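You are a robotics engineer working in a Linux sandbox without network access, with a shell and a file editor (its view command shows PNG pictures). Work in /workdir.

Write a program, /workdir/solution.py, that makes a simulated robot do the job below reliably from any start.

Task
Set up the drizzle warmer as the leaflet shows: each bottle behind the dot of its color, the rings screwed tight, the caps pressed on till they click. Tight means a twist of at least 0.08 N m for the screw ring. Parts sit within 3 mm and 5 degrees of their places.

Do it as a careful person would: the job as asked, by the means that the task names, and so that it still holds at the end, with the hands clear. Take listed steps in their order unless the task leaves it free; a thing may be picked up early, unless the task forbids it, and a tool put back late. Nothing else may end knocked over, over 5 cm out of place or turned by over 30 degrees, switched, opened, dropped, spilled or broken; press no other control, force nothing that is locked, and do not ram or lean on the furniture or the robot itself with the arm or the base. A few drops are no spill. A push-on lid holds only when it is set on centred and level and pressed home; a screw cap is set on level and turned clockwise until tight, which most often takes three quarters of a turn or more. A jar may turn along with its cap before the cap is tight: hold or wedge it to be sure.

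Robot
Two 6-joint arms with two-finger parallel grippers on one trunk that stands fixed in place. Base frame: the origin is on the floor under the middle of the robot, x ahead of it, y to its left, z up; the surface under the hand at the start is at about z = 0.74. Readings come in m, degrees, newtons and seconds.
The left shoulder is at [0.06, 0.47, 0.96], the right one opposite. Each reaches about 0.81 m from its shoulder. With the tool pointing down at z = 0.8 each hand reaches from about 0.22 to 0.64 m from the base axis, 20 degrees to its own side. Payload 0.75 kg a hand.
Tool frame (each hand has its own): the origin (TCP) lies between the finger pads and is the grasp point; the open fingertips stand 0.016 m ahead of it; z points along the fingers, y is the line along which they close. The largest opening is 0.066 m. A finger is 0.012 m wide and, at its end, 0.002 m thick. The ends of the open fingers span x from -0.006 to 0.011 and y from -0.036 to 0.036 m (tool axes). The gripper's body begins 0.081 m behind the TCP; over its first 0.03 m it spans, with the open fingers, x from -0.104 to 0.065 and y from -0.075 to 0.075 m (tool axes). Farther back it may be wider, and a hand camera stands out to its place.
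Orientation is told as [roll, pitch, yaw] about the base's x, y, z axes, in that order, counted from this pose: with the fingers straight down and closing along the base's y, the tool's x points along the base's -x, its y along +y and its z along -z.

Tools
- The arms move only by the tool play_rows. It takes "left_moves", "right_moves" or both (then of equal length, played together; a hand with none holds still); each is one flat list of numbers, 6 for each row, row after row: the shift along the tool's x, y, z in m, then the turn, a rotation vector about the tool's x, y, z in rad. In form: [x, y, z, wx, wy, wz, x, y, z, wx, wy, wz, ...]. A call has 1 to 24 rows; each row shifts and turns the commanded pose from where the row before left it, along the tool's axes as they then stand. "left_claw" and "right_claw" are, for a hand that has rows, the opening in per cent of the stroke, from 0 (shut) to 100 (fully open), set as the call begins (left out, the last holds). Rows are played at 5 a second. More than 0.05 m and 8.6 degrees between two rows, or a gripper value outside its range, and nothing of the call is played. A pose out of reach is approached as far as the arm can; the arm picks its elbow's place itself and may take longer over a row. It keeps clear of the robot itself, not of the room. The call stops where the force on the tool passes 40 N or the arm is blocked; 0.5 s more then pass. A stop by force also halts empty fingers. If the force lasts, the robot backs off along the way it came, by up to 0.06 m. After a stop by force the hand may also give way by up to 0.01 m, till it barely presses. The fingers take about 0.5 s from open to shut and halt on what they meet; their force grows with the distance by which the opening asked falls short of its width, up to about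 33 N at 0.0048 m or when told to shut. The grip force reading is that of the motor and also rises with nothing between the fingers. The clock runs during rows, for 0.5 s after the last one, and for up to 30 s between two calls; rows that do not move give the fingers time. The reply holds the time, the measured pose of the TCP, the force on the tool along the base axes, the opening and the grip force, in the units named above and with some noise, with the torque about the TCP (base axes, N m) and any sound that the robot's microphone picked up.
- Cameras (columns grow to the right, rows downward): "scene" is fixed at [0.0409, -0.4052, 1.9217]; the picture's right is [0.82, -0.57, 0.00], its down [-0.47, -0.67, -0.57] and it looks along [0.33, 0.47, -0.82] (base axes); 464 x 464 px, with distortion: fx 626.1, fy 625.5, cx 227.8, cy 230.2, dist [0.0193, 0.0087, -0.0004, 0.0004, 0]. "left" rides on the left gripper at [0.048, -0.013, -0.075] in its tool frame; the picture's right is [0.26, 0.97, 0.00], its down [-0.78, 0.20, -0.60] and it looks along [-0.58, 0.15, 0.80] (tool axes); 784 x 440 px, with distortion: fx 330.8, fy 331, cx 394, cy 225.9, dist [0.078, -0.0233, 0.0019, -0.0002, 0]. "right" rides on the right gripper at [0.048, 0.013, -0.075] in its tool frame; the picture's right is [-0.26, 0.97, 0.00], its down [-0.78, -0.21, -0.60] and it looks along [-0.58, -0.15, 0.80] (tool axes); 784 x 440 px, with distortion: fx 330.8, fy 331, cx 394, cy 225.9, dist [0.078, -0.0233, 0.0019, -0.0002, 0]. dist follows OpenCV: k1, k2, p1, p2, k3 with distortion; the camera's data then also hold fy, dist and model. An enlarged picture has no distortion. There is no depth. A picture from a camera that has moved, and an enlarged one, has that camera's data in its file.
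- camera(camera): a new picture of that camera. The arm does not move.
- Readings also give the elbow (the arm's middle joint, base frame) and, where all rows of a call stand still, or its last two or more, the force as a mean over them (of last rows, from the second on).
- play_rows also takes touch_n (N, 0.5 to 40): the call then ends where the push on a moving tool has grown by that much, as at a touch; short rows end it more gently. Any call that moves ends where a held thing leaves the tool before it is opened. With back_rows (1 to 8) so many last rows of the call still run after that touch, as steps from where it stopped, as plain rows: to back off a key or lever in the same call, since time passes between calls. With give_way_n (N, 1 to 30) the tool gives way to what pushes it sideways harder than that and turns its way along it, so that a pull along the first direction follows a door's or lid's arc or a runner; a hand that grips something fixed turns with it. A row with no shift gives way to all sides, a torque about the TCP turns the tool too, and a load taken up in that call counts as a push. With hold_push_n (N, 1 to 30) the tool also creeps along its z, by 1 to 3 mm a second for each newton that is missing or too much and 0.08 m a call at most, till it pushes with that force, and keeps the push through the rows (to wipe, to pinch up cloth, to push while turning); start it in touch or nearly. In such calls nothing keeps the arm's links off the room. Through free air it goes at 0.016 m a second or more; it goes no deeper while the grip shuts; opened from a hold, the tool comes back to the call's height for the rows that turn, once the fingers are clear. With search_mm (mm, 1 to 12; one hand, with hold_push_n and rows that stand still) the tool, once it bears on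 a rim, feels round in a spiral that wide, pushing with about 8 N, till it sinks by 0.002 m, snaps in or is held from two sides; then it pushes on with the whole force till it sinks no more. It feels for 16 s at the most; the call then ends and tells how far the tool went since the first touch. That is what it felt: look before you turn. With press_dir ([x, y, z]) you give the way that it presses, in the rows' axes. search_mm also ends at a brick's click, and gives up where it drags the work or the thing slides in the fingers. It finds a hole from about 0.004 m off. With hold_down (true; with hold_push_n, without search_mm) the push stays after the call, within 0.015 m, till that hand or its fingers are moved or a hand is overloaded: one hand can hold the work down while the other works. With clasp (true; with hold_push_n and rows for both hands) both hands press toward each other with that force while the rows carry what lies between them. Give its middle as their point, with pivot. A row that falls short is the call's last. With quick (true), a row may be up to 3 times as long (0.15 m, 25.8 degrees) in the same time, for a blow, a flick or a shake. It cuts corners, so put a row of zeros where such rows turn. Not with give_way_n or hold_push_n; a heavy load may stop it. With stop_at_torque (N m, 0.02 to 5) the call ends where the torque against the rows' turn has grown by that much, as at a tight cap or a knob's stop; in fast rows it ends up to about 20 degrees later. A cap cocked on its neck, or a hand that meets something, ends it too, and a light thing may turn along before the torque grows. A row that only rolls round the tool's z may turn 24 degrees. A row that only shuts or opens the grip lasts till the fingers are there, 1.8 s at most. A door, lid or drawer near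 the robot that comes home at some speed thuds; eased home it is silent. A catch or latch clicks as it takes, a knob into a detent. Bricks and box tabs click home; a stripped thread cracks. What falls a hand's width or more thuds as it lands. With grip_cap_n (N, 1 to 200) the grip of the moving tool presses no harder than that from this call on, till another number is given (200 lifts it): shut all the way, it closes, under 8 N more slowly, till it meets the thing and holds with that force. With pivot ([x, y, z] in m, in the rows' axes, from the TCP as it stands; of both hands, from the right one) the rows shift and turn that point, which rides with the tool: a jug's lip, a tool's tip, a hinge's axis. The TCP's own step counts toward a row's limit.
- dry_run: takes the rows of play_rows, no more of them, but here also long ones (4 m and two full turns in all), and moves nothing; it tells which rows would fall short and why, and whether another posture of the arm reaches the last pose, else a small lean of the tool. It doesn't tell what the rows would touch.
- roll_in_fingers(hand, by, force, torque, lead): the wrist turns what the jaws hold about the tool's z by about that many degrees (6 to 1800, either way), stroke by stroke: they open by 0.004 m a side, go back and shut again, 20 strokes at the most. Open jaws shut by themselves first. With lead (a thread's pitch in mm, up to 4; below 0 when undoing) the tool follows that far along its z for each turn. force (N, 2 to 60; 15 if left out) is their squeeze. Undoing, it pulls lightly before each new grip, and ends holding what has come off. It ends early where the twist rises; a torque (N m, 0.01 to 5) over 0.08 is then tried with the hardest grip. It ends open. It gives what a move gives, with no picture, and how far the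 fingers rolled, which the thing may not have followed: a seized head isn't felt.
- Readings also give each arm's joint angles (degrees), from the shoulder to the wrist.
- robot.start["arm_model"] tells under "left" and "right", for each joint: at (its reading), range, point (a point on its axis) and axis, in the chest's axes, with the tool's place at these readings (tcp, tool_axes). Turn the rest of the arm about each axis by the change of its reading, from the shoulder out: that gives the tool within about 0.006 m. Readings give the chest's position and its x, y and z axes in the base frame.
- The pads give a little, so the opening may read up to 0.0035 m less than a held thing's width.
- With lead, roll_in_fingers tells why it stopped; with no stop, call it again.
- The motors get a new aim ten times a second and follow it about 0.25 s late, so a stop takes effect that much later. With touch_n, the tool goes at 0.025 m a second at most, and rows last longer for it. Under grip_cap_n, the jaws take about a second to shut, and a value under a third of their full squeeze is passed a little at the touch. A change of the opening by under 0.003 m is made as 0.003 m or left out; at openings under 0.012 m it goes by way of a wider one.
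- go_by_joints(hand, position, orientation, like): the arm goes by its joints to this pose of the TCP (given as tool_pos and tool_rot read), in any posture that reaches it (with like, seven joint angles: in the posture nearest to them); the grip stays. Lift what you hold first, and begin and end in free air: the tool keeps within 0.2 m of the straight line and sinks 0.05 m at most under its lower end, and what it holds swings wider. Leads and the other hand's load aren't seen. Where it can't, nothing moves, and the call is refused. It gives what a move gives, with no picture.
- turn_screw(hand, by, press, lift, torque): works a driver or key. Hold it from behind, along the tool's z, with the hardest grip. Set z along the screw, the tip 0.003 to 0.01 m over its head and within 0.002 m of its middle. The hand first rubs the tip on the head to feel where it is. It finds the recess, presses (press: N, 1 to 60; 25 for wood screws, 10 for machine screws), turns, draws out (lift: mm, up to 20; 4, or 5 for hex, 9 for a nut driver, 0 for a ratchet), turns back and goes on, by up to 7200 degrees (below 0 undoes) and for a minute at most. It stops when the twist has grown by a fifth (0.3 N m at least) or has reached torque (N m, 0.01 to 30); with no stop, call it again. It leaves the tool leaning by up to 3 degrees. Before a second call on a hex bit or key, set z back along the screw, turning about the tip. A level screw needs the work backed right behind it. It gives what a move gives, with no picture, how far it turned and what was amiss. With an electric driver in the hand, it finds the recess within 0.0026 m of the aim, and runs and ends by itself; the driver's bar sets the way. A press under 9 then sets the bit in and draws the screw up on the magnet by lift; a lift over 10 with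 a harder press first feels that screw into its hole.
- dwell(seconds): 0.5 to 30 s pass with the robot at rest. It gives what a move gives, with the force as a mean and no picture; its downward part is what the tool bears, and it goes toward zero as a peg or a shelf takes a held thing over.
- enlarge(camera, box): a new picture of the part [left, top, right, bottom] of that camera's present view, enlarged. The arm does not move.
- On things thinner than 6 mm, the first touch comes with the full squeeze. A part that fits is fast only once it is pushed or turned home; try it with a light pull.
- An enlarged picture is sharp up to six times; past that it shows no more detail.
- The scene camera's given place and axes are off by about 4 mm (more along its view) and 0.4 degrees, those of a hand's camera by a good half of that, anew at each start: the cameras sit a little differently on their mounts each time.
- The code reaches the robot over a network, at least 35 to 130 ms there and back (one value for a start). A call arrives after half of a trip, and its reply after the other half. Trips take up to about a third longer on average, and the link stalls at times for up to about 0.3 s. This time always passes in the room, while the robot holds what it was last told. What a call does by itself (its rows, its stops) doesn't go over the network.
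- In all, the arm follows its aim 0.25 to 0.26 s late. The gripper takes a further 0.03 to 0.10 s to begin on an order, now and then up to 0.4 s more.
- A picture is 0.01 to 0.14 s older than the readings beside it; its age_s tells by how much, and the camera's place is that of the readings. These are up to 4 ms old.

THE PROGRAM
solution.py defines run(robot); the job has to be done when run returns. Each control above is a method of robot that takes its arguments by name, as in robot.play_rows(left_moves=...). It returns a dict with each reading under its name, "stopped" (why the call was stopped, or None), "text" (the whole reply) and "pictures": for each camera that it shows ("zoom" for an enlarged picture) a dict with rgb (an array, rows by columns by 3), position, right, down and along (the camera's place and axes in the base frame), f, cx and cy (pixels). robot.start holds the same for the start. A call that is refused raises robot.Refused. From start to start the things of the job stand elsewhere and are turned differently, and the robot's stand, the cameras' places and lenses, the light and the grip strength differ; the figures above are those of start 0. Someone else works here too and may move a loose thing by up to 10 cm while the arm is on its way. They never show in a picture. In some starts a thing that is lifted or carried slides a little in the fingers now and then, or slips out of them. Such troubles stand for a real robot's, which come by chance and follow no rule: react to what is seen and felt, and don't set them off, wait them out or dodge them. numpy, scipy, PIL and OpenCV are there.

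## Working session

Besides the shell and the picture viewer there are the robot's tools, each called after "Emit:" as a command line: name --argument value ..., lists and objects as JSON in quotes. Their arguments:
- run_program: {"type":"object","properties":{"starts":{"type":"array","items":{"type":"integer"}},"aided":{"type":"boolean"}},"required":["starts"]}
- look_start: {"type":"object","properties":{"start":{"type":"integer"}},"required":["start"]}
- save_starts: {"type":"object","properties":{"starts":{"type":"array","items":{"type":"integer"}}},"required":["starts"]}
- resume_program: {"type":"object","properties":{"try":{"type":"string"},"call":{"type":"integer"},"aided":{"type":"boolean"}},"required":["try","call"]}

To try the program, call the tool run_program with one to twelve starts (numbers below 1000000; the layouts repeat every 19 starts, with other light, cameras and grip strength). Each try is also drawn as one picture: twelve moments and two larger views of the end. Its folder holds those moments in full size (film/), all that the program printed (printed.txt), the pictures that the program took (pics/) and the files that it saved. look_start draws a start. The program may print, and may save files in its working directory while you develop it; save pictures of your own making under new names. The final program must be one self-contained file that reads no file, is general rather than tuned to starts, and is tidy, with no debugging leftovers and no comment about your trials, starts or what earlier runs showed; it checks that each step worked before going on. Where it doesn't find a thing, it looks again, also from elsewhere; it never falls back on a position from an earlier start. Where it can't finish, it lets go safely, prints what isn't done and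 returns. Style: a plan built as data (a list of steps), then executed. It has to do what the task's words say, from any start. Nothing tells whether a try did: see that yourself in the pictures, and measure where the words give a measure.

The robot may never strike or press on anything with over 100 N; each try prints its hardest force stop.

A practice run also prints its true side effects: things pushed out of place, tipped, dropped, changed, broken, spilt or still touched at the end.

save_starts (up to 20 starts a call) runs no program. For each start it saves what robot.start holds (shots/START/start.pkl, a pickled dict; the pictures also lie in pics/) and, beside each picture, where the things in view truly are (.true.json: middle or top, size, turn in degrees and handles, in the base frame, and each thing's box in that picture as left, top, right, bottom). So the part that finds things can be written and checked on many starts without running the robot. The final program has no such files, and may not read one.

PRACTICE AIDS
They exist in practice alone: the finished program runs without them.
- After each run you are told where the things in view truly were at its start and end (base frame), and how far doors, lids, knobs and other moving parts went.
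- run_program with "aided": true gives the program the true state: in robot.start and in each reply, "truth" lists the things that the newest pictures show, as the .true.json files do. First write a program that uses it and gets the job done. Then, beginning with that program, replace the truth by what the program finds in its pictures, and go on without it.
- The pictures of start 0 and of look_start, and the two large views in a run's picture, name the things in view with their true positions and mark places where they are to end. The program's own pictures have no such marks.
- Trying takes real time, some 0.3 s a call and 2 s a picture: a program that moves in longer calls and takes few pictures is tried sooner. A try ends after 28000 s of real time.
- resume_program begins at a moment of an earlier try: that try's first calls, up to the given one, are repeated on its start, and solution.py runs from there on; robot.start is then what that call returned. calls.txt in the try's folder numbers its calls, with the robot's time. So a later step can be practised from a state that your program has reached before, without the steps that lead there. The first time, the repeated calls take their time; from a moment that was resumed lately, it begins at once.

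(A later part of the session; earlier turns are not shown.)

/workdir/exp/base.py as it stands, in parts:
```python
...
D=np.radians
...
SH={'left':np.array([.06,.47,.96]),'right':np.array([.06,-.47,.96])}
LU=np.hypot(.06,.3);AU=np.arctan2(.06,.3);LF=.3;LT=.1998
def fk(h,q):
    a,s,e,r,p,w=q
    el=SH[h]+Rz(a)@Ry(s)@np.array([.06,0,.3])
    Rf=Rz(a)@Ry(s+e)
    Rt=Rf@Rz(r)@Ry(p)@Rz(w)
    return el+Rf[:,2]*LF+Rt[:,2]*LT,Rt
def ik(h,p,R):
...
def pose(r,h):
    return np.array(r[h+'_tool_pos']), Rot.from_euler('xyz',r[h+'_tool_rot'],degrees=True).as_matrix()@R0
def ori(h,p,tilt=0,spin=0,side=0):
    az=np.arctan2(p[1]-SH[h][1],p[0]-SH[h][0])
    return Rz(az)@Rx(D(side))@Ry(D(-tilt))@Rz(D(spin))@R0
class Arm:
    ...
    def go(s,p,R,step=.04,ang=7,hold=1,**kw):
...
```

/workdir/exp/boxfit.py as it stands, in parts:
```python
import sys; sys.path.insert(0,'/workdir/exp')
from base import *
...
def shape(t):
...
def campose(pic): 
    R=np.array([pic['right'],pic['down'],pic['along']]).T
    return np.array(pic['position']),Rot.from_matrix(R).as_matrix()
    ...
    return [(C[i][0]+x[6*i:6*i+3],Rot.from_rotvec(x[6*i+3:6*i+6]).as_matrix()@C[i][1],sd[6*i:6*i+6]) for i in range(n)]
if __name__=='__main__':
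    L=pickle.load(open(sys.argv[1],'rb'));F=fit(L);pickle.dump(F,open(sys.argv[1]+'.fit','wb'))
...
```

```bash
cd /workdir; cat > exp/ba.py <<'E'
import sys; sys.path.insert(0,'/workdir/exp')
from base import *
from boxfit import campose,proj
import scipy.sparse as sp, scipy.sparse.linalg as spl
def feats(pic,mask):
    g=cv2.cvtColor(pic['rgb'],cv2.COLOR_RGB2GRAY)
    k,d=cv2.SIFT_create(contrastThreshold=.02,enable_precise_upscale=True).detectAndCompute(g,mask)
    u=np.array([x.pt for x in k],np.float64).reshape(-1,2)
    K=np.array([[pic['f'],0,pic['cx']],[0,pic.get('fy',pic['f']),pic['cy']],[0,0,1]])
    n=cv2.undistortPointsIter(u[:,None],K,np.array(pic.get('dist',np.zeros(5))),None,None,(3,30,1e-9))[:,0]
    d=np.sqrt(d/d.sum(1,keepdims=True))
    return n,d.astype(np.float32),np.array([x.size for x in k]),u
def build(L):
    masks={'scene':None}
    for h in SH:
        ims=[l['pic']['rgb'].max(2) for l in L if l['h']==h]
        if ims: masks[h]=cv2.erode((np.percentile(ims,80,axis=0)>95).astype(np.uint8),np.ones((11,11)))
    F=[feats(l['pic'],masks[l['h']]) for l in L]
    C=[campose(l['pic']) for l in L]
    par={}
    def find(a):
        while par.setdefault(a,a)!=a: a=par[a]
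        return a
    for i in range(len(L)):
        for j in range(i):
            S=F[i][1]@F[j][1].T
            if min(S.shape)<8: continue
            b=S.argmax(1);s=np.sort(S,1);ok=(np.sqrt(np.maximum(2-2*s[:,-1],0))<.75*np.sqrt(2-2*s[:,-2]))&(S.argmax(0)[b]==np.arange(len(b)))
            a=np.nonzero(ok)[0];b=b[a]
            if len(a)<12: continue
            E,m=cv2.findEssentialMat(F[i][0][a],F[j][0][b],np.eye(3),cv2.RANSAC,.999,1/330)
            if m is None or m.sum()<12: continue
            for x,y in zip(a[m[:,0]>0],b[m[:,0]>0]): par[find((i,x))]=find((j,y))
    tr={}
    for a in list(par): tr.setdefault(find(a),[]).append(a)
    tr=[t for t in tr.values() if len(t)>=3 and len({i for i,_ in t})==len(t)]
    P=[];O=[]
    for t in tr:
        A=np.zeros((3,3));b=np.zeros(3)
        for i,k in t:
            d=C[i][1]@np.r_[F[i][0][k],1];d/=np.linalg.norm(d);M=np.eye(3)-np.outer(d,d);A+=M;b+=M@C[i][0]
        if np.linalg.eigvalsh(A)[0]<.02: continue
        p=np.linalg.solve(A,b)
        if min(((p-C[i][0])@C[i][1])[2] for i,k in t)<.08: continue
        for i,k in t: O.append((i,len(P),*F[i][0][k],L[i]['pic']['f']/max(1,F[i][2][k]/4)))
        P.append(p)
    return C,np.array(P),np.array(O)
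def ba(C,P,O):
    c=np.array([x[0] for x in C]);R=np.array([x[1] for x in C]);c0=c.copy();R_0=R.copy();n=len(c);P=P.copy()
    ci=O[:,0].astype(int);pi=O[:,1].astype(int);N=len(O)
    for it in range(40):
        X=np.einsum('nij,ni->nj',R[ci],P[pi]-c[ci]);X[:,2]=np.maximum(X[:,2],.03);r=(X[:,:2]/X[:,2:]-O[:,2:4])*O[:,4:]
        s=max(.4,20*.75**it);w=1/np.sqrt(1+(r**2).sum(1)/s**2)/max(.3,s/2)
        Jp=np.zeros((N,2,3));Jp[:,0,0]=Jp[:,1,1]=1/X[:,2];Jp[:,:,2]=-X[:,:2]/X[:,2:]**2
        Jp=(Jp@R[ci].transpose(0,2,1))*(O[:,4]*w)[:,None,None]
        v=P[pi]-c[ci];Jr=np.cross(Jp,v[:,None,:])
        rows=np.repeat(np.arange(2*N).reshape(N,2,1),9,2)
        cols=np.concatenate([6*ci[:,None]+np.arange(6),6*n+3*pi[:,None]+np.arange(3)],1)[:,None,:].repeat(2,1)
        J=sp.csr_matrix((np.concatenate([-Jp,Jr,Jp],2).ravel(),(rows.ravel(),cols.ravel())),shape=(2*N,6*n+3*len(P)))
        pw=np.tile([1/.01]*3+[1/.06]*3,(n,1));pw[0]=[1/.003]*3+[1/.004]*3
        pr=np.c_[c-c0,Rot.from_matrix(R@R_0.transpose(0,2,1)).as_rotvec()]
        H=J.T@J+sp.diags(np.r_[pw.ravel()**2,np.full(3*len(P),100.)]);g=J.T@(r*w[:,None]).ravel();g[:6*n]+=(pr*pw**2).ravel()
        d=-spl.spsolve(H.tocsc(),g);dc=d[:6*n].reshape(n,6)
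        c+=dc[:,:3];R=Rot.from_rotvec(dc[:,3:]).as_matrix()@R;P+=d[6*n:].reshape(-1,3)
    e=np.linalg.norm(r,axis=1);print(len(P),N,np.median(e),(e<1).mean())
    Hc=H[:6*n,:6*n].toarray();cnt=np.bincount(ci[e<1],minlength=n)
    sd=[np.sqrt(np.diag(np.linalg.inv(Hc[6*i:6*i+6,6*i:6*i+6]))) for i in range(n)]
    return c,R,P,cnt,np.array(sd),np.bincount(pi[e<1],minlength=len(P))
if __name__=='__main__':
    L=pickle.load(open(sys.argv[1],'rb'));C,P,O=build(L);c,R,P,cnt,sd,pc=ba(C,P,O)
    pickle.dump((c,R,P,cnt,sd,pc),open(sys.argv[1]+'.fit','wb'))
    np.set_printoptions(precision=1,suppress=True,linewidth=200,floatmode='fixed',sign=' ')
    for i,l in enumerate(L):
        c0,Rc=C[i]
        if l['h']=='scene': print((c[i]-c0)*1e3,np.degrees(Rot.from_matrix(R[i]@Rc.T).as_rotvec()),cnt[i]);continue
        p,Rt=pose(l['r'],l['h']);pt=c[i]+R[i]@Rc.T@(p-c0);Rtt=R[i]@Rc.T@Rt
        q=ik(l['h'],p,Rt);qt=ik(l['h'],pt,Rtt);qc=ik(l['h'],*l['cmd'])
        if qt is None or cnt[i]<15: continue
        print(l['h'][0],np.round(np.degrees(q)).astype(int),'err',np.degrees(qt-q),'cmd',np.degrees(qc-q),np.round((pt-p)*1e3).astype(int),cnt[i])
E
time python exp/ba.py runs/004_start0/log.pkl
```

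```text
1467 9775 0.19964176012616855 0.8483887468030691
[ 1.8  2.2  2.8] [ 0.0 -0.1  0.4] 89
l [-43  33  68   3  80 -91] err [-0.7 -0.6  0.7  2.3 -0.5  0.2] cmd [ 0.1 -0.2  0.6 -0.1 -0.4  0.1] [ 1  2  2] 68
l [-27  -1 101   1  50 -47] err [-0.9 -0.6  1.1  3.0 -0.9 -0.2] cmd [ 0.3 -0.9  0.4 -0.6 -0.0  0.9] [-2  1 -1] 282
l [-28 -26 128   0  57 -45] err [-1.3 -0.1 -0.1  2.8 -0.0 -0.5] cmd [-0.3 -0.1  0.2  0.1  0.2 -0.3] [ 1  1  1] 245
l [-28 -26 128  -1  58 -46] err [-1.1 -0.1  0.1  2.8 -0.2 -0.3] cmd [-0.0 -0.2 -0.4  0.1  0.1 -0.4] [ 2  2  1] 245
l [ 0 17 84 -1 78 36] err [-1.0 -0.4  0.9  2.5 -0.9 -0.1] cmd [-0.1  0.4 -0.4  0.6 -0.0 -0.2] [-1  1 -1] 100
l [ -4  -3 115  -1  67   5] err [-1.2 -0.1  0.2  2.6 -0.3 -0.3] cmd [-0.2 -0.9  0.4  0.5  0.3 -0.4] [ 0  1  0] 71
l [ -6  -8 125   0  63  19] err [-1.4  0.0  0.1  2.6 -0.4 -0.5] cmd [-0.1 -0.7  0.4  0.5 -0.1 -0.1] [ 1  1 -1] 57
l [ -4 -10 128  -1  61  25] err [-1.5  0.0  0.1  2.5 -0.5 -0.5] cmd [ 0.4 -0.6  0.4 -0.0  0.1  0.2] [ 1  0 -1] 61
l [-37  25  82  18  53 -66] err [-0.8 -0.4  0.4  2.5 -0.2  0.2] cmd [-0.2  0.2  0.3  0.3 -0.5 -0.7] [ 0 -1  4] 261
l [-40  16  82   8  84 -51] err [-0.8 -0.1  0.2  2.5 -0.4  0.2] cmd [-0.0 -1.2  0.1 -0.1 -0.2 -0.0] [ 3  1  1] 176
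l [-37  10  87  13  86 -51] err [-0.9 -0.1  0.3  2.5 -0.4 -0.0] cmd [ 0.0 -0.8  0.5  0.2 -0.1 -0.2] [ 2  1  2] 278
l [-37  11  82  14  89 -50] err [-0.9 -0.2  0.3  2.5 -0.3  0.0] cmd [ 0.2  0.0  0.1  0.2 -0.3 -0.0] [ 2  1  2] 295
l [-3 20 68 -1 92 22] err [-1.0 -0.4  0.9  2.6 -0.7 -0.1] cmd [-0.3  0.7 -0.8  0.5  0.1 -0.1] [-1  1 -1] 136
l [-35 -19 133   0  29 -49] err [-1.1 -0.1  0.2  3.4 -0.5 -0.8] cmd [ 0.2 -0.4  0.4 -0.4 -0.3  0.5] [ 0 -1  0] 245
l [-16 -13 132 -15  63 -20] err [-1.4  0.0  0.0  2.7 -0.5 -0.8] cmd [ 0.0  0.7 -0.4  0.3  0.0 -0.2] [ 0  2 -2] 42
l [-15 -13 131 -14  63 -20] err [-1.0  0.3  0.1  2.4 -0.7  0.1] cmd [ 0.2 -0.2 -0.4  0.4 -0.2 -0.3] [ 1  3 -3] 36
l [ -57   15   91    3   54 -103] err [-0.7 -0.4  0.7  2.6 -0.7  0.3] cmd [-0.0  0.5 -0.5 -0.6 -0.3  0.3] [ 1  1  1] 66
l [-43  -6 106   2  59 -49] err [-0.8 -0.1  0.4  2.8 -0.7 -0.0] cmd [ 0.1 -0.8  0.6 -0.3 -0.3  0.4] [ 2  1  0] 221
l [-12   6 106  10  69  33] err [-1.3 -0.2  0.5  2.6 -0.7 -0.4] cmd [ 0.1  0.7 -0.8  0.4  0.2 -0.2] [ 1 -1  0] 73
l [-11   6 108   9  66  34] err [-1.4 -0.1  0.2  2.6 -0.2 -0.5] cmd [ 0.1 -0.5  0.1  0.4 -0.1 -0.3] [ 1 -1  1] 71
l [ -8 -13 131   0  63  13] err [-1.4  0.0  0.0  2.4 -0.3 -0.4] cmd [-0.1 -0.2  0.1  0.4 -0.0 -0.4] [ 1  1  0] 63
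l [-35  35  58  -4  87 -62] err [-0.6 -0.7  1.3  2.5 -1.1  0.4] cmd [-0.2  0.2  0.3 -0.2 -0.4 -0.4] [ 1  3 -1] 76
l [-38  50  34  14  97 -78] err [-0.8 -1.0  1.7  2.4 -0.9 -0.1] cmd [-0.3 -0.7  1.5  0.1 -0.7 -0.4] [ 0  1  3] 118
l [-39  50  37  13  97 -79] err [-0.7 -0.5  0.6  2.3 -0.2  0.2] cmd [-0.2 -2.2  1.8 -0.2 -0.5 -0.4] [ 1  1  4] 100
l [-18  28  64 -12  90 -19] err [-0.7 -0.4  0.8  2.5 -0.7  0.3] cmd [-0.3 -1.4  0.9  0.2 -0.4  0.1] [ 0  3 -2] 84
l [-19  17 101 -10  35 -16] err [-0.9 -0.6  0.7  2.9 -0.5 -0.2] cmd [-0.2 -1.1  0.6  0.1 -0.5 -0.1] [-3 -1  1] 149
l [-16 -17 133 -21  48 -21] err [-0.9 -0.2  0.3  2.6 -0.5 -0.1] cmd [-0.0 -0.4  0.3  0.4  0.3 -0.9] [-1  2 -2] 108
l [-17 -17 134 -25  46 -15] err [-1.0 -0.2  0.1  2.8 -0.4 -0.3] cmd [-0.4  0.5  0.3  0.4 -0.2 -0.4] [-1  2 -2] 148
l [ -2  -4 103  -1  81  48] err [-1.5 -0.3  0.9  2.6 -1.1 -0.6] cmd [-0.3  0.4 -0.8  0.6  0.4 -0.3] [ 0  0 -2] 73
l [-22  21  76   6  83  -4] err [-1.0 -0.2  0.4  2.6 -0.5 -0.1] cmd [-0.2  0.4 -0.9  0.2  0.5 -0.4] [ 1  1  1] 95
l [-37   9  87   9  85 -27] err [-0.9  0.1 -0.1  2.6 -0.3  0.0] cmd [-0.1 -1.0  0.4  0.0  0.3 -0.3] [ 3  1  1] 148
l [-40   9  90  10  84 -31] err [-0.8  0.0  0.1  2.5 -0.4  0.2] cmd [-0.1  0.4  0.3 -0.1  0.0 -0.3] [ 4  1  1] 120
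l [-41  17  72   9  96 -67] err [-0.7 -0.3  0.5  2.4 -0.5  0.2] cmd [-0.3  0.6 -0.8 -0.1  0.4 -0.4] [ 2  2  1] 145
l [-13 -10 123   0  58   3] err [-1.3 -0.1  0.2  2.7 -0.5 -0.4] cmd [ 0.0 -0.6  0.5  0.3  0.2 -0.2] [ 1  1  0] 115
l [-9 22 76  7 82 26] err [-1.2 -0.5  1.1  2.7 -1.0 -0.4] cmd [-0.2  0.6 -0.9  0.6  0.5 -0.2] [-1  0  0] 88
l [-9 21 79  6 76 27] err [-1.1 -0.4  0.8  2.7 -0.7 -0.3] cmd [-0.1 -1.2  0.4  0.5 -0.3 -0.3] [ 0  0  1] 94
l [-52  -1 110  14  74 -42] err [-0.8  0.2 -0.4  2.5 -0.2  0.2] cmd [-0.1 -0.5 -0.2 -0.2  0.5 -0.2] [ 5 -1  2] 105
l [-8  6 87  0 86  7] err [-1.0 -0.1  0.2  2.6 -0.3 -0.2] cmd [-0.1  0.6 -1.0  0.1  0.8 -0.1] [ 0  2  0] 162
l [-26  23  65   0  92 -12] err [-0.7  0.2 -0.5  2.5  0.2  0.2] cmd [-0.0  0.1 -0.2 -0.0  0.2 -0.4] [ 2  2  1] 145
l [-25  24  63   0  95 -14] err [-0.9 -0.4  0.9  2.6 -1.0  0.0] cmd [-0.0  0.3 -0.3  0.3  0.3 -0.6] [ 1  2 -1] 146
l [ -3   3 113   0  65  41] err [-1.4 -0.1  0.1  2.6 -0.4 -0.5] cmd [-0.1 -1.0  0.4  0.4  0.1 -0.3] [ 1 -1  0] 66
l [-40  15  73 -10  92 -34] err [-0.6  0.1  0.2  2.5 -0.7  0.3] cmd [ 0.0  0.1  0.2 -0.4 -0.4 -0.3] [ 4  2 -3] 65
l [-12  17  80   6  82  39] err [-1.3 -0.4  0.8  2.7 -0.9 -0.5] cmd [-0.2  0.4  0.2  0.3 -0.1 -0.0] [ 0 -1  0] 92
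l [-14  21  76   7  85  38] err [-1.2 -0.4  0.9  2.6 -0.9 -0.3] cmd [-0.3  0.4 -0.5  0.5  0.1 -0.6] [ 0 -1  0] 93
r [ 52  13  81   0  66  19] err [-0.4  0.2 -0.3  1.1  0.6  1.0] cmd [ 0.1  0.8 -0.8 -0.3 -0.1 -0.1] [ 0 -1  0] 208
r [ 66  18  99   0  24  37] err [-0.8 -0.3  0.4  2.4  0.5 -0.3] cmd [ 0.0  0.5  0.5  0.0 -0.4  0.2] [ 2 -5 -1] 193
r [ 45  23  82   0  74 -24] err [-0.4  0.3 -0.5  0.8  0.5  1.2] cmd [ 0.1  0.7 -0.7 -0.4  0.5 -0.0] [ 1  0  0] 55
r [ 45  22  86   2  72 -26] err [-0.3  0.2 -0.3  0.8  0.3  1.4] cmd [-0.2 -0.7 -0.1 -0.1  0.3 -0.2] [ 0  0  0] 46
r [ 64  48  42   0  78  51] err [-0.4 -0.5  0.8  1.2  0.3  1.2] cmd [ 0.0  0.8 -1.2 -0.1  0.7  0.1] [-1 -3  0] 33
r [ 53  -7 130   0  18  -9] err [-1.4  0.3 -0.5  3.7  0.6 -2.3] cmd [-0.3 -0.3 -0.1  0.4  0.2 -0.6] [ 5 -3  0] 114
r [58 39 43 -1 79 20] err [-0.4 -0.2  0.3  1.2  0.4  1.1] cmd [ 0.1 -0.1  0.9 -0.0 -0.7  0.1] [-1 -2 -1] 274
r [56 41 39 -2 82 21] err [-0.3 -0.2  0.6  1.1  0.2  1.1] cmd [-0.2 -0.3  1.1  0.1 -1.0  0.0] [-1 -2 -1] 285
r [ 57  24  80   0  40  37] err [-0.5 -0.2  0.5  1.5  0.2  0.8] cmd [ 0.2 -1.0  0.1 -0.2 -0.2  0.5] [ 0 -3 -2] 210
r [  62   42   33    0  105   25] err [-0.3  0.4 -0.5  1.0  0.7  1.1] cmd [-0.3 -0.1  0.2  0.3  0.0  0.2] [-1 -1 -1] 75
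r [ 61  37  44   3  97  25] err [-0.4  0.1 -0.0  1.0  0.5  1.1] cmd [-0.2 -1.3  0.2  0.3 -0.2 -0.2] [ 0 -2 -1] 78
r [ 52  33  58   2  90  15] err [-0.2  0.1 -0.0  0.8  0.4  1.4] cmd [ 0.2 -0.9 -0.3  0.0  0.2 -0.2] [-1  0 -1] 67
r [ 63  34  65   3  81   7] err [-0.5  0.2 -0.4  0.9  0.9  1.2] cmd [-0.1  0.7 -0.1  0.6 -0.1 -0.0] [ 0 -2  1] 31
r [ 47  34  65   0  83  21] err [-0.2 -0.1  0.3  0.6  0.1  1.4] cmd [-0.0 -1.0 -0.1 -0.1  0.2  0.4] [-1 -1 -1] 20
r [ 47  38  57   0  85  20] err [-0.3 -0.1  0.3  0.8  0.2  1.3] cmd [-0.3  0.4 -0.4  0.2  0.1 -0.1] [-1 -1  0] 27
r [ 49  45  43  11  93  18] err [-0.4  0.1 -0.2  1.0  0.8  1.3] cmd [-0.0  0.2  0.1  0.2 -0.3 -0.1] [-1 -2  1] 36
r [55 15 87 -4 79 35] err [-0.7  0.3 -0.8  1.1  1.3  0.7] cmd [ 0.3 -0.6 -0.2 -0.2  0.3  0.5] [ 1 -1  2] 17
r [ 49  31  64   0  83 -21] err [-0.5  0.2 -0.2  0.9  0.4  0.9] cmd [-0.2  0.6 -0.6 -0.0  0.3 -0.1] [ 1 -1  0] 70
r [ 50  33  60  -1  84 -19] err [-0.5  0.1 -0.0  1.0  0.2  0.8] cmd [ 0.0  0.2  0.2 -0.1 -0.4 -0.0] [ 1 -2 -1] 64
r [ 54  -1 122   0  23 -11] err [-1.2  0.2 -0.3  2.6  0.5 -0.9] cmd [ 0.2 -0.5  0.1 -0.1  0.1  0.2] [ 4 -3 -1] 122
r [ 59  10  96   0  65  22] err [-0.6  0.1 -0.5  1.2  1.0  0.9] cmd [ 0.1  0.6 -0.7  0.3  0.3  0.2] [ 0 -1  1] 75
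r [ 53  28  78   0  46  22] err [-0.5 -0.2  0.2  1.3  0.6  0.9] cmd [-0.2  0.7 -0.7  0.5 -0.2 -0.3] [ 0 -3  0] 223
r [ 53  30  76   1  48  22] err [-0.5 -0.2  0.1  1.3  0.6  0.9] cmd [ 0.0  0.6 -0.6  0.3 -0.0  0.1] [ 0 -3  0] 242
real	1m44.325s
user	2m10.221s
sys	0m2.026s
```

```bash
cd /workdir; cat > exp/model.py <<'E'
import sys; sys.path.insert(0,'/workdir/exp')
from base import *
from boxfit import campose
L=pickle.load(open(sys.argv[1],'rb'));c,R,P,cnt,sd,pc=pickle.load(open(sys.argv[1]+'.fit','rb'))
np.set_printoptions(precision=2,suppress=True,linewidth=200,floatmode='fixed',sign=' ')
def jac(h,q):
    p0,Q0=fk(h,q);J=np.zeros((6,6))
    for k in range(6):
        d=np.zeros(6);d[k]=1e-6;p,Q=fk(h,q+d);J[:3,k]=(p-p0)/1e-6;J[3:,k]=Rot.from_matrix(Q@Q0.T).as_rotvec()/1e-6
    return J
def skew(v): return np.array([[0,-v[2],v[1]],[v[2],0,-v[0]],[-v[1],v[0],0]])
for h in SH:
    rows=[]
    for i,l in enumerate(L):
        if l['h']!=h or cnt[i]<40: continue
        c0,Rc=campose(l['pic']);p,Rt=pose(l['r'],h);pt=c[i]+R[i]@Rc.T@(p-c0);w=Rot.from_matrix(R[i]@Rc.T).as_rotvec()
        q=ik(h,p,Rt);J=jac(h,q);qc=ik(h,*l['cmd'])
        tool=np.block([[Rt,np.zeros((3,3))],[np.zeros((3,3)),Rt]])
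        base=np.block([[np.eye(3),-skew(p-[.4,.1,.8])],[np.zeros((3,3)),np.eye(3)]])
        tau=-J[2]   # lever arms
        rows.append(dict(y=np.r_[pt-p,w],J=J,tool=tool,base=base,sag=(J*tau)[:,1:5],bl=J*np.sign(qc-q),q=q,Rt=Rt,fr=J*(qc-q)*100,sin=J*np.sin(q),cos=J*np.cos(q),lin=J*q))
    W=np.array([1e3]*3+[57.3*3]*3)
    for keys in (['base'],['tool'],['J'],['tool','base'],['J','base'],['J','tool','base'],['J','tool','base','sag'],['J','tool','base','bl'],['J','tool','base','sag','bl'],['J','tool','base','sag','fr'],['J','tool','base','sag','bl','lin']):
        A=np.vstack([np.hstack([r[k] for k in keys])*W[:,None] for r in rows]);y=np.concatenate([r['y']*W for r in rows])
        x=np.linalg.solve(A.T@A+np.eye(A.shape[1])*.3/.03**2*.3,A.T@y);e=(y-A@x).reshape(-1,6)/[1,1,1,3,3,3]
        print(h,keys,e.std(0))
        if len(keys)>=5 and 'bl' in keys or len(keys)<=2:
            o=0
            for k in keys:
                n=rows[0][k].shape[1];v=x[o:o+n];o+=n
                print('     ',k,v*([1e3]*3+[57.3]*3) if k in('tool','base') else v*57.3)
E
python exp/model.py runs/004_start0/log.pkl
```

```text
left ['base'] [ 2.81  1.94  3.55  0.36  0.54  0.44]
      base [ 0.80  5.23 -4.94  1.31 -1.03 -0.86]
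left ['tool'] [ 1.54  0.91  1.47  0.79  1.12  0.62]
      tool [-1.09  0.98 -0.31 -1.62 -0.75  1.61]
left ['J'] [ 0.96  1.69  0.87  0.09  0.13  0.06]
      J [-0.90 -0.17  0.25  2.48 -0.41  0.05]
left ['tool', 'base'] [ 1.64  1.26  2.36  0.48  0.90  0.50]
      tool [-2.32  1.08 -0.86 -0.99  0.10  1.81]
      base [ 2.98  1.90 -3.29  0.61 -1.03  0.28]
left ['J', 'base'] [ 0.92  1.49  0.93  0.07  0.12  0.06]
      J [-0.38 -0.43  0.26  2.52 -0.20  0.30]
      base [-1.87 -3.89 -1.78 -0.00  0.07 -0.26]
left ['J', 'tool', 'base'] [ 0.61  0.56  0.76  0.07  0.11  0.08]
left ['J', 'tool', 'base', 'sag'] [ 0.58  0.60  0.69  0.06  0.11  0.07]
left ['J', 'tool', 'base', 'bl'] [ 0.57  0.50  0.72  0.09  0.12  0.08]
left ['J', 'tool', 'base', 'sag', 'bl'] [ 0.53  0.54  0.66  0.09  0.12  0.06]
      J [-0.32 -0.10 -0.86  2.59 -0.15  0.27]
      tool [-3.28  0.90 -1.25 -0.14 -0.01  0.27]
      base [-6.80 -4.45 -4.17 -0.05  0.30 -0.09]
      sag [-0.38  2.21 -0.85 -2.65]
      bl [-0.01  0.02 -0.01 -0.09 -0.04 -0.01]
left ['J', 'tool', 'base', 'sag', 'fr'] [ 0.52  0.55  0.66  0.09  0.11  0.06]
left ['J', 'tool', 'base', 'sag', 'bl', 'lin'] [ 0.29  0.31  0.53  0.06  0.10  0.07]
      J [-0.37 -0.02  1.28  2.62  0.11  0.26]
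      tool [-2.09  1.57 -3.08 -0.16  0.11  0.26]
      base [-4.81 -6.51 -1.64 -0.23 -0.04 -0.14]
      sag [ 0.11  0.05  0.46 -2.76]
      bl [-0.00 -0.00 -0.00 -0.03  0.00  0.01]
      lin [-0.33 -0.61 -0.61  0.18 -0.53 -0.09]
right ['base'] [ 3.14  1.68  1.16  0.24  0.38  0.21]
      base [ 0.20 -1.93 -0.62  0.26  1.13 -1.13]
right ['tool'] [ 1.57  1.25  0.71  0.36  0.14  0.40]
      tool [ 1.02 -1.84 -0.02 -0.59  0.57  1.89]
right ['J'] [ 1.61  0.92  0.69  0.11  0.20  0.09]
      J [-0.48  0.09 -0.15  1.09  0.53  1.02]
right ['tool', 'base'] [ 1.68  1.12  0.81  0.21  0.16  0.31]
      tool [ 0.49 -1.96 -0.45 -0.07  0.14  2.17]
      base [-3.47  0.31 -0.98  0.03  0.62  0.46]
right ['J', 'base'] [ 0.86  0.77  0.70  0.05  0.08  0.09]
      J [ 0.04 -0.04 -0.22  1.38  0.30  1.77]
      base [ 3.72 -5.80 -3.34 -0.61 -0.14  0.27]
right ['J', 'tool', 'base'] [ 0.86  0.65  0.67  0.04  0.07  0.12]
right ['J', 'tool', 'base', 'sag'] [ 0.80  0.64  0.62  0.04  0.08  0.13]
right ['J', 'tool', 'base', 'bl'] [ 0.82  0.60  0.60  0.07  0.09  0.11]
right ['J', 'tool', 'base', 'sag', 'bl'] [ 0.77  0.53  0.51  0.08  0.09  0.11]
      J [ 0.01  0.42  0.19  1.40  0.07  0.80]
      tool [ 0.72 -1.37 -0.57  0.13 -0.09  0.80]
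      base [ 2.03 -5.37 -5.95 -0.86  0.23  0.18]
      sag [-1.23 -0.98 -1.34  0.05]
      bl [ 0.00 -0.04  0.01 -0.02 -0.12 -0.01]
right ['J', 'tool', 'base', 'sag', 'fr'] [ 0.76  0.60  0.53  0.06  0.10  0.12]
right ['J', 'tool', 'base', 'sag', 'bl', 'lin'] [ 0.53  0.38  0.56  0.06  0.09  0.10]
      J [ 0.29  0.73  1.55  1.35  0.57  0.81]
      tool [ 2.10 -0.80 -2.24  0.17  0.08  0.81]
      base [ 2.45 -1.59 -2.32 -0.42 -0.03  0.40]
      sag [-1.10 -1.47 -0.22 -1.22]
      bl [-0.01 -0.02  0.01 -0.02 -0.05 -0.04]
      lin [-0.50 -0.48 -0.63  1.58 -0.57  0.07]
```

```bash
cd /workdir
cat > exp/quant.py <<'E'
import sys; sys.path.insert(0,'/workdir/exp')
from base import *
from boxfit import campose
np.set_printoptions(precision=3,suppress=True,linewidth=200)
L=pickle.load(open('runs/004_start0/log.pkl','rb'))
for h in SH:
    Q=[];M=[];Rm=[]
    for l in L:
        if l['h']!=h: continue
        c,Rc=campose(l['pic']);p,R=pose(l['r'],h);M.append(R.T@(c-p));Rm.append(R.T@Rc)
    m=np.mean(M,0);Rmm=Rot.from_matrix(Rm).mean().as_matrix();print(m*1e3,np.std(M,0)*1e3,np.degrees((Rot.from_matrix(Rm)*Rot.from_matrix(Rmm).inv()).as_rotvec().std(0)))
    E=[]
    for l in L:
        if l['h']!=h: continue
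        c,Rc=campose(l['pic']);R=Rc@Rmm.T;q=np.degrees(ik(h,c-R@m,R));Q.append(q)
        j=np.array(l['r'][h+'_joint angles'])[[0,1,3,4,5,6]]*([-1,1,1,-1,1,-1] if h=='left' else 1);E.append(q-j)
    Q=np.array(Q);print('ik-read',np.mean(E,0),np.std(E,0))
    print('quant',np.abs(np.exp(2j*np.pi*Q/(360/4096)).mean(0)))
E
python exp/quant.py
cat exp/base.py > solution.py; cat >> solution.py <<'E'
def run(robot):
    h='left';A=Arm(robot,h);log=[]
    def jgo(qs,**kw):
        rows=[]
        for q in qs:
            p,R=fk(h,q);rows+=list(A.R.T@(p-A.p))+list(Rot.from_matrix(A.R.T@R).as_rotvec());A.p,A.R=p,R
        r=robot.play_rows(left_moves=[float(x) for x in rows],**kw)
        return r
    for p,tilt in (([.30,.45,.95],0),([.45,.3,.95],0),([.52,.2,.95],0),([.58,.12,.92],35)):
        A.go(p,ori(h,p,tilt));q0=ik(h,A.p,A.R)
        for step in (.1,.4):
            k=0
            seq=[1]*int(1.6/step)+[-1]*int(3.2/step)+[1]*int(3.2/step)+[-1]*int(1.6/step)
            if step==.1 and tilt==0 and p[0]!=.45: continue
            for s in seq:
                k+=s;q=q0+D(step)*k*np.array([1,1,-1,1,1,1]);r=jgo([q]);log.append((p,step,q,{k:v for k,v in r.items() if k!='pictures'}))
    pickle.dump(log,open('log.pkl','wb'))
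E
```

```text
[ 48.675 -14.566 -75.514] [0.931 0.564 0.357] [0.052 0.037 0.035]
ik-read [-0.12  -0.129  0.193  0.027 -0.111 -0.169] [0.075 0.208 0.353 0.051 0.17  0.094]
quant [0.215 0.107 0.204 0.255 0.153 0.045]
[ 46.747  12.482 -75.705] [0.244 0.335 0.216] [0.034 0.034 0.033]
ik-read [-0.007 -0.1    0.116 -0.021 -0.073  0.045] [0.044 0.069 0.094 0.061 0.053 0.068]
quant [0.364 0.341 0.107 0.238 0.195 0.215]
```

Emit:
run_program --starts '[0]' --aided true

```text
start 0: the program ran to its end; ended at 227 s after 292 calls; force stops 0; side effects: none; picture: runs/005_start0/film.png
truly, at the start (base frame, m): drizzle warmer middle [0.533, 0.28, 0.765], turned -90.0 degrees; warmer liner middle [0.406, 0.298, 0.763], turned 91.0 degrees; warmer cover middle [0.308, 0.291, 0.746], turned -91.0 degrees; pink candy bottle middle [0.397, 0.503, 0.795], turned -53.0 degrees; piping nozzle middle [0.581, -0.103, 0.756], turned -163.0 degrees; white candy bottle middle [0.336, 0.449, 0.795], turned 175.0 degrees; piping nozzle middle [0.366, -0.089, 0.756], turned -1.0 degrees; chocolate bottle middle [0.438, 0.562, 0.795], turned -93.0 degrees; piping nozzle middle [0.634, 0.34, 0.756], turned 118.0 degrees; blue candy bottle middle [0.306, 0.578, 0.795], turned -100.0 degrees; piping nozzle middle [0.311, 0.139, 0.756], turned 145.0 degrees; candy thermometer middle [0.43, 0.65, 0.749], turned 52.0 degrees; screw ring middle [0.393, 0.077, 0.747], turned -114.0 degrees; tip cap middle [0.414, -0.004, 0.749], turned -55.0 degrees; screw ring middle [0.389, 0.142, 0.747], turned -68.0 degrees; tip cap middle [0.295, -0.022, 0.749], turned -92.0 degrees
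truly, at the end (base frame, m): drizzle warmer middle [0.533, 0.28, 0.765], turned -90.0 degrees; warmer liner middle [0.406, 0.298, 0.763], turned 91.0 degrees; warmer cover middle [0.308, 0.291, 0.746], turned -91.0 degrees; pink candy bottle middle [0.397, 0.503, 0.795], turned -53.0 degrees; piping nozzle middle [0.581, -0.103, 0.756], turned -163.0 degrees; white candy bottle middle [0.336, 0.449, 0.795], turned 175.0 degrees; piping nozzle middle [0.366, -0.089, 0.756], turned -1.0 degrees; chocolate bottle middle [0.438, 0.562, 0.795], turned -93.0 degrees; piping nozzle middle [0.634, 0.34, 0.756], turned 118.0 degrees; blue candy bottle middle [0.306, 0.578, 0.795], turned -100.0 degrees; piping nozzle middle [0.311, 0.139, 0.756], turned 145.0 degrees; candy thermometer middle [0.43, 0.65, 0.749], turned 52.0 degrees; screw ring middle [0.393, 0.077, 0.747], turned -114.0 degrees; tip cap middle [0.414, -0.004, 0.749], turned -55.0 degrees; screw ring middle [0.389, 0.142, 0.747], turned -68.0 degrees; tip cap middle [0.295, -0.022, 0.749], turned -92.0 degrees
```

```bash
cd /workdir; cat > exp/quant.py <<'E'
import sys; sys.path.insert(0,'/workdir/exp')
from base import *
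from boxfit import campose
np.set_printoptions(precision=2,suppress=True,linewidth=200,floatmode='fixed',sign=' ')
L=pickle.load(open('runs/004_start0/log.pkl','rb'))
h='left'
sg=np.array([-1,1,1,-1,1,-1])
for l in L[1:20]:
    c,Rc=campose(l['pic']);p,R=pose(l['r'],h)
    j=np.array(l['r'][h+'_joint angles'])[[0,1,3,4,5,6]]*sg
    pj,Rj=fk(h,D(j))
    print(j.round().astype(int),'cam in tool',R.T@(c-p)*1e3,'tool-fk',(p-pj)*1e3,'cam-tool base',(c-p-R@[.048,-.013,-.075])*1e3)
L=pickle.load(open('runs/005_start0/log.pkl','rb'))
for p,step,q,r in L[32:32+96:2]:
    j=np.array(r[h+'_joint angles'])[[0,1,3,4,5,6]]*sg
    qi=ik(h,*pose(r,h))
    print(step,np.degrees(q[:1]),'lag',np.degrees(q-qi),np.degrees(qi)-j)
E
python exp/quant.py
```

```text
[-43  33  68   3  80 -91] cam in tool [ 50.02 -12.95 -75.50] tool-fk [-0.34  0.01  0.60] cam-tool base [-1.41 -1.48  0.39]
[-26  -1 101   1  50 -47] cam in tool [ 49.50 -14.29 -75.54] tool-fk [-0.31 -0.16  0.25] cam-tool base [-1.20 -1.62  0.40]
[-28 -26 128   0  57 -45] cam in tool [ 49.24 -14.38 -75.60] tool-fk [-0.64  0.23 -0.63] cam-tool base [-0.97 -1.58  0.60]
[-28 -26 128  -1  58 -46] cam in tool [ 49.41 -14.53 -75.33] tool-fk [-0.44  0.20 -0.46] cam-tool base [-0.99 -1.83  0.38]
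[ 0 17 84 -1 78 36] cam in tool [ 47.53 -15.33 -75.42] tool-fk [-0.32 -0.24 -0.20] cam-tool base [-0.99 -2.16  0.44]
[ -4  -2 115   0  68   5] cam in tool [ 48.74 -14.80 -75.40] tool-fk [-0.39 -0.18  0.11] cam-tool base [-1.01 -1.66  0.42]
[ -6  -8 125   0  63  19] cam in tool [ 47.84 -15.25 -75.40] tool-fk [-0.61 -0.01  0.14] cam-tool base [-0.80 -2.10  0.42]
[ -4  -9 128  -1  61  25] cam in tool [ 48.11 -14.80 -75.10] tool-fk [-0.51 -0.18  0.12] cam-tool base [-0.94 -1.53  0.12]
[-37  25  82  18  53 -66] cam in tool [ 49.34 -14.18 -75.81] tool-fk [-0.51  0.32  0.29] cam-tool base [-1.13 -1.56  0.38]
[-40  16  82   8  84 -51] cam in tool [ 49.35 -14.10 -75.93] tool-fk [ 0.27  0.40  0.21] cam-tool base [-1.19 -1.42  0.68]
[-37  10  86  13  86 -51] cam in tool [ 49.14 -14.37 -76.13] tool-fk [-0.12  0.47  0.01] cam-tool base [-0.90 -1.77  0.70]
[-37  11  82  14  89 -50] cam in tool [ 49.21 -14.28 -76.07] tool-fk [-0.25  0.37 -0.27] cam-tool base [-1.01 -1.69  0.60]
[-3 20 68  0 92 22] cam in tool [ 48.00 -15.38 -75.54] tool-fk [-0.41 -0.23 -0.07] cam-tool base [-1.00 -2.15  0.56]
[-35 -19 133   0  29 -48] cam in tool [ 49.22 -14.54 -75.58] tool-fk [-0.41  0.29 -0.29] cam-tool base [-1.17 -1.55  0.67]
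[-16 -13 132 -15  63 -20] cam in tool [ 49.20 -14.85 -74.70] tool-fk [-0.76  0.03 -0.16] cam-tool base [-0.83 -2.05  0.22]
[-15 -13 131 -14  63 -20] cam in tool [ 49.50 -14.53 -74.94] tool-fk [-0.50 -0.22 -0.18] cam-tool base [-1.16 -1.76  0.38]
[ -57   15   91    3   54 -103] cam in tool [ 49.96 -13.13 -75.13] tool-fk [-0.55  0.18 -0.13] cam-tool base [-1.34 -1.43  0.21]
[-43  -6 106   2  59 -49] cam in tool [ 49.04 -14.83 -75.03] tool-fk [-0.74  0.40  0.23] cam-tool base [-0.92 -1.89  0.19]
[-12   6 106  10  69  33] cam in tool [ 46.82 -14.78 -75.59] tool-fk [-0.50  0.03 -0.20] cam-tool base [-0.59 -2.12  0.25]
0.1 [-22.65] lag [ 0.18  0.45 -0.38  0.16  0.04 -0.07] [-0.03 -0.09  0.10 -0.06 -0.12 -0.03]
0.1 [-22.45] lag [ 0.19  0.52 -0.43  0.25  0.23 -0.13] [-0.04 -0.16  0.15  0.05 -0.11 -0.07]
0.1 [-22.25] lag [ 0.21  0.41 -0.25  0.23 -0.13 -0.07] [-0.06 -0.05  0.07 -0.03 -0.05 -0.13]
0.1 [-22.05] lag [ 0.11  0.46 -0.45  0.32  0.12 -0.03] [ 0.03 -0.10  0.17 -0.02 -0.10  0.03]
0.1 [-22.05] lag [-0.05  0.34 -0.40  0.21  0.09 -0.16] [-0.01 -0.08  0.11 -0.01 -0.07 -0.04]
0.1 [-22.25] lag [-0.24  0.12 -0.15  0.01 -0.14 -0.26] [-0.01 -0.06  0.16 -0.01 -0.04 -0.14]
0.1 [-22.45] lag [-0.29 -0.14  0.15  0.02 -0.38 -0.36] [-0.06 -0.10  0.07 -0.02 -0.00 -0.04]
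0.1 [-22.65] lag [-0.14 -0.23  0.21 -0.17 -0.45 -0.21] [-0.02 -0.11  0.21 -0.03 -0.12 -0.09]
0.1 [-22.85] lag [-0.17 -0.46  0.37 -0.05 -0.19 -0.32] [ 0.02 -0.08  0.05  0.05  0.01  0.02]
0.1 [-23.05] lag [-0.12 -0.69  0.38 -0.25 -0.28 -0.37] [-0.03 -0.05  0.03  0.05  0.00 -0.03]
0.1 [-23.25] lag [-0.21 -0.84  0.43 -0.12 -0.19 -0.14] [ 0.05 -0.10  0.08 -0.08 -0.09  0.04]
0.1 [-23.45] lag [-0.12 -0.96  0.49 -0.32 -0.33  0.05] [-0.03 -0.08  0.13  0.02 -0.05 -0.05]
0.1 [-23.65] lag [-0.13 -1.08  0.39 -0.20 -0.22 -0.05] [ 0.08 -0.16  0.13 -0.10 -0.06 -0.05]
0.1 [-23.85] lag [-0.10 -1.24  0.58 -0.19 -0.44 -0.07] [-0.06 -0.10  0.14 -0.01 -0.04 -0.13]
0.1 [-24.05] lag [-0.24 -1.05  0.49  0.02 -0.24 -0.23] [-0.02 -0.09  0.02  0.08 -0.04 -0.07]
0.1 [-24.25] lag [-0.06 -1.22  0.65 -0.17 -0.43 -0.16] [ 0.01 -0.02  0.07  0.07  0.05 -0.04]
0.1 [-24.45] lag [-0.19 -0.94  0.24  0.04  0.11 -0.31] [ 0.03 -0.10  0.18 -0.04 -0.09  0.01]
0.1 [-24.65] lag [-0.20 -1.02  0.33 -0.16 -0.10 -0.43] [ 0.05 -0.02  0.09 -0.04  0.03 -0.07]
0.1 [-24.85] lag [-0.20 -1.10  0.44 -0.16 -0.21 -0.09] [ 0.05 -0.14  0.08 -0.04 -0.07 -0.01]
0.1 [-25.05] lag [-0.16 -1.21  0.56 -0.15 -0.31 -0.11] [ 0.01 -0.13  0.16 -0.05 -0.06  0.01]
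0.1 [-25.05] lag [-0.06 -1.12  0.54 -0.16 -0.37 -0.00] [ 0.00 -0.12  0.08  0.06 -0.01 -0.10]
0.1 [-24.85] lag [ 0.01 -0.85  0.17  0.04  0.02  0.05] [ 0.04 -0.09  0.15  0.06 -0.10 -0.05]
0.1 [-24.65] lag [ 0.03 -0.60 -0.05  0.14  0.17  0.01] [ 0.02 -0.14  0.17 -0.04 -0.15 -0.01]
0.1 [-24.45] lag [ 0.14 -0.41 -0.16  0.13  0.20  0.18] [ 0.01 -0.13  0.08  0.07 -0.08 -0.08]
0.1 [-24.25] lag [ 0.08 -0.20 -0.10  0.13 -0.19  0.10] [-0.04 -0.14  0.12  0.07 -0.09  0.00]
0.1 [-24.05] lag [ 0.01 -0.00 -0.27  0.33  0.09  0.12] [ 0.04 -0.14  0.09 -0.03 -0.07 -0.12]
0.1 [-23.85] lag [ 0.01  0.17 -0.39  0.33 -0.07  0.19] [ 0.04 -0.11  0.11 -0.03 -0.01  0.01]
0.1 [-23.65] lag [ 0.10  0.35 -0.37  0.21  0.02 -0.13] [-0.06 -0.09  0.09 -0.01 -0.09 -0.07]
0.1 [-23.45] lag [ 0.18  0.51 -0.53  0.31  0.22  0.07] [ 0.07 -0.15  0.14 -0.01 -0.09 -0.07]
0.1 [-23.25] lag [ 0.06  0.46 -0.47  0.19  0.02  0.04] [-0.01 -0.10  0.09  0.01 -0.09 -0.04]
0.1 [-23.05] lag [-0.00  0.56 -0.41  0.39  0.05 -0.02] [ 0.05 -0.20  0.13  0.01 -0.03 -0.08]
0.1 [-22.85] lag [ 0.02  0.41 -0.21  0.17 -0.09  0.02] [ 0.02 -0.15  0.23  0.03 -0.19 -0.02]
0.1 [-22.65] lag [ 0.12  0.58 -0.33  0.16  0.06  0.16] [ 0.03 -0.12  0.15  0.04 -0.04 -0.06]
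0.1 [-22.45] lag [ 0.24  0.34 -0.21  0.15 -0.02  0.24] [ 0.01 -0.18  0.22 -0.05 -0.16  0.06]
0.1 [-22.25] lag [ 0.06  0.38 -0.29  0.34  0.13  0.16] [-0.01 -0.12  0.11 -0.04 -0.11 -0.06]
0.1 [-22.05] lag [ 0.08  0.35 -0.28  0.21 -0.02 -0.14] [-0.03 -0.09  0.20 -0.01 -0.06 -0.06]
0.1 [-22.05] lag [-0.02  0.21 -0.14  0.10 -0.12 -0.22] [-0.03 -0.05  0.06  0.00 -0.06 -0.08]
0.1 [-22.25] lag [-0.13  0.03  0.07  0.01 -0.16 -0.26] [-0.02 -0.07  0.05 -0.01 -0.11 -0.04]
0.1 [-22.45] lag [-0.26 -0.12  0.19 -0.08 -0.23 -0.40] [ 0.00 -0.12  0.13 -0.02 -0.15  0.00]
0.1 [-22.65] lag [-0.16 -0.36  0.40 -0.06 -0.32 -0.36] [ 0.01 -0.08  0.12  0.06 -0.16 -0.04]
0.1 [-22.85] lag [-0.21 -0.54  0.53 -0.26 -0.47 -0.40] [-0.05 -0.10  0.19  0.06 -0.11 -0.10]
0.1 [-23.05] lag [-0.15 -0.72  0.35 -0.24 -0.12 -0.09] [-0.01 -0.12  0.07  0.04  0.04 -0.11]
0.1 [-23.25] lag [-0.24 -0.88  0.49 -0.23 -0.30 -0.34] [-0.02 -0.06  0.13  0.03 -0.08 -0.06]
0.1 [-23.45] lag [-0.31 -1.04  0.53 -0.12 -0.19 -0.49] [-0.05 -0.10  0.19  0.02 -0.19 -0.01]
0.4 [-23.15] lag [ 0.21 -0.68  0.21  0.08  0.08 -0.05] [ 0.03 -0.16  0.21  0.02 -0.16 -0.05]
0.4 [-22.35] lag [ 0.26  0.09 -0.31  0.03  0.04  0.12] [-0.01 -0.13  0.13  0.07 -0.12 -0.02]
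0.4 [-22.35] lag [-0.02  0.08 -0.19 -0.08 -0.16 -0.04] [-0.04 -0.12  0.11 -0.02 -0.02 -0.06]
0.4 [-23.15] lag [-0.18 -0.75  0.56 -0.13 -0.31 -0.09] [ 0.03 -0.09  0.05 -0.07 -0.07 -0.01]
```

```bash
cd /workdir; sed -i 's/np.array(\[.06,0,.3\])/np.array([.05955,0,.3])/; s/np.hypot(.06,.3);AU=np.arctan2(.06,.3)/np.hypot(.05955,.3);AU=np.arctan2(.05955,.3)/' exp/base.py; cat > exp/mount.py <<'E'
import sys; sys.path.insert(0,'/workdir/exp')
from base import *
from boxfit import campose
np.set_printoptions(precision=2,suppress=True,linewidth=200,floatmode='fixed',sign=' ')
tiles=[]
for h in SH:
  ref=None
  for i in range(19):
    d=pickle.load(open(f'shots/{i}/start.pkl','rb'));pic=d['pictures'][h]
    c,Rc=campose(pic);m=d['arm_model'][h];p=np.array(d[h+'_tool_pos']);R=pose(d,h)[1]
    M=R.T@Rc
    if ref is None: ref=M;print(M.T.round(4).tolist())
    if i<10:
        print(h,i,R.T@(c-p)*1e3,np.degrees(Rot.from_matrix(ref.T@M).as_rotvec()),pic['f'],pic['fy'],pic['cx'],pic['cy'],pic['dist'][:2],np.round(np.array(m['tcp'])+[0,0,.96]-p,4)*1e3,np.linalg.norm(np.array(m['tcp'])-m['point'][5]).round(4))
        x0=250 if h=='left' else 260
        tiles.append(np.hstack([pic['rgb'][100:220,x0:x0+60],pic['rgb'][100:220,470:530]]))
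W=np.vstack([np.hstack(tiles[i:i+5]) for i in range(0,20,5)])
W=cv2.resize(W,None,fx=2.5,fy=2.5)
W[::25]=W[::25]//2+100;W[:,::25]=W[:,::25]//2+100
cv2.imwrite('tmp/m1.png',W[...,::-1])
E
python exp/mount.py
```

```text
[[0.2541, 0.9672, -0.0007], [-0.7755, 0.2033, -0.5977], [-0.5779, 0.1524, 0.8017]]
left 0 [ 48.73 -14.66 -75.43] [ 0.00  0.00  0.00] 330.8 331.0 394.0 225.9 [ 0.08 -0.02] [ 0.10  0.00  0.00] 0.1998
left 1 [ 49.02 -11.02 -75.44] [ 0.13 -0.05 -0.11] 330.8 331.0 394.0 225.9 [ 0.08 -0.02] [ 0.10  0.20  0.20] 0.1997
left 2 [ 45.10 -11.82 -75.26] [ 0.06  0.04 -0.15] 330.8 331.0 394.0 225.9 [ 0.08 -0.02] [ 0.10  0.20  0.00] 0.1997
left 3 [ 49.28 -14.14 -75.25] [ 0.14  0.06 -0.06] 330.8 331.0 394.0 225.9 [ 0.08 -0.02] [ 0.20  0.00 -0.10] 0.1998
left 4 [ 47.48 -10.98 -74.94] [ 0.03  0.15 -0.17] 330.8 331.0 394.0 225.9 [ 0.08 -0.02] [ 0.00  0.00 -0.10] 0.1997
left 5 [ 46.43 -14.89 -75.24] [ 0.06  0.06 -0.08] 330.8 331.0 394.0 225.9 [ 0.08 -0.02] [ 0.00  0.00 -0.10] 0.1997
left 6 [ 49.55 -12.08 -75.32] [ 0.12  0.12 -0.25] 330.8 331.0 394.0 225.9 [ 0.08 -0.02] [-0.10  0.20  0.10] 0.1997
left 7 [ 50.04 -13.05 -75.25] [ 0.11 -0.03 -0.06] 330.8 331.0 394.0 225.9 [ 0.08 -0.02] [-0.20  0.10  0.00] 0.1997
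left 8 [ 48.43 -14.49 -75.54] [ 0.00  0.07 -0.12] 330.8 331.0 394.0 225.9 [ 0.08 -0.02] [ 0.00  0.10  0.10] 0.1997
left 9 [ 45.85 -11.34 -75.17] [ 0.14  0.06 -0.10] 330.8 331.0 394.0 225.9 [ 0.08 -0.02] [ 0.00 -0.10 -0.10] 0.1997
[[-0.2565, 0.9665, -0.0014], [-0.7741, -0.2063, -0.5985], [-0.5788, -0.1524, 0.8011]]
right 0 [ 47.19  12.88 -75.98] [ 0.00  0.00  0.00] 330.8 331.0 394.0 225.9 [ 0.08 -0.02] [-0.10  0.00  0.10] 0.1997
right 1 [ 47.25  11.97 -75.54] [ 0.13 -0.07 -0.12] 330.8 331.0 394.0 225.9 [ 0.08 -0.02] [ 0.10  0.00 -0.10] 0.1998
right 2 [ 48.38  12.91 -75.85] [ 0.10 -0.03 -0.17] 330.8 331.0 394.0 225.9 [ 0.08 -0.02] [ 0.20  0.00 -0.10] 0.1997
right 3 [ 46.85  12.93 -76.08] [ 0.16 -0.15  0.02] 330.8 331.0 394.0 225.9 [ 0.08 -0.02] [ 0.10  0.10  0.00] 0.1997
right 4 [ 48.45  12.18 -75.60] [ 0.13  0.10 -0.08] 330.8 331.0 394.0 225.9 [ 0.08 -0.02] [-0.10  0.20  0.10] 0.1998
right 5 [ 47.89  13.25 -76.10] [ 0.12  0.01 -0.01] 330.8 331.0 394.0 225.9 [ 0.08 -0.02] [-0.20  0.00  0.10] 0.1997
right 6 [ 47.36  12.32 -75.58] [ 0.12 -0.01 -0.21] 330.8 331.0 394.0 225.9 [ 0.08 -0.02] [ 0.00  0.20 -0.10] 0.1997
right 7 [ 46.88  12.54 -75.93] [ 0.14 -0.10 -0.04] 330.8 331.0 394.0 225.9 [ 0.08 -0.02] [ 0.00  0.20  0.10] 0.1997
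right 8 [ 47.22  12.78 -75.90] [ 0.13 -0.01 -0.05] 330.8 331.0 394.0 225.9 [ 0.08 -0.02] [ 0.00  0.00  0.20] 0.1997
right 9 [ 48.52  12.29 -75.68] [ 0.13 -0.04 -0.07] 330.8 331.0 394.0 225.9 [ 0.08 -0.02] [ 0.10 -0.20 -0.10] 0.1997
```

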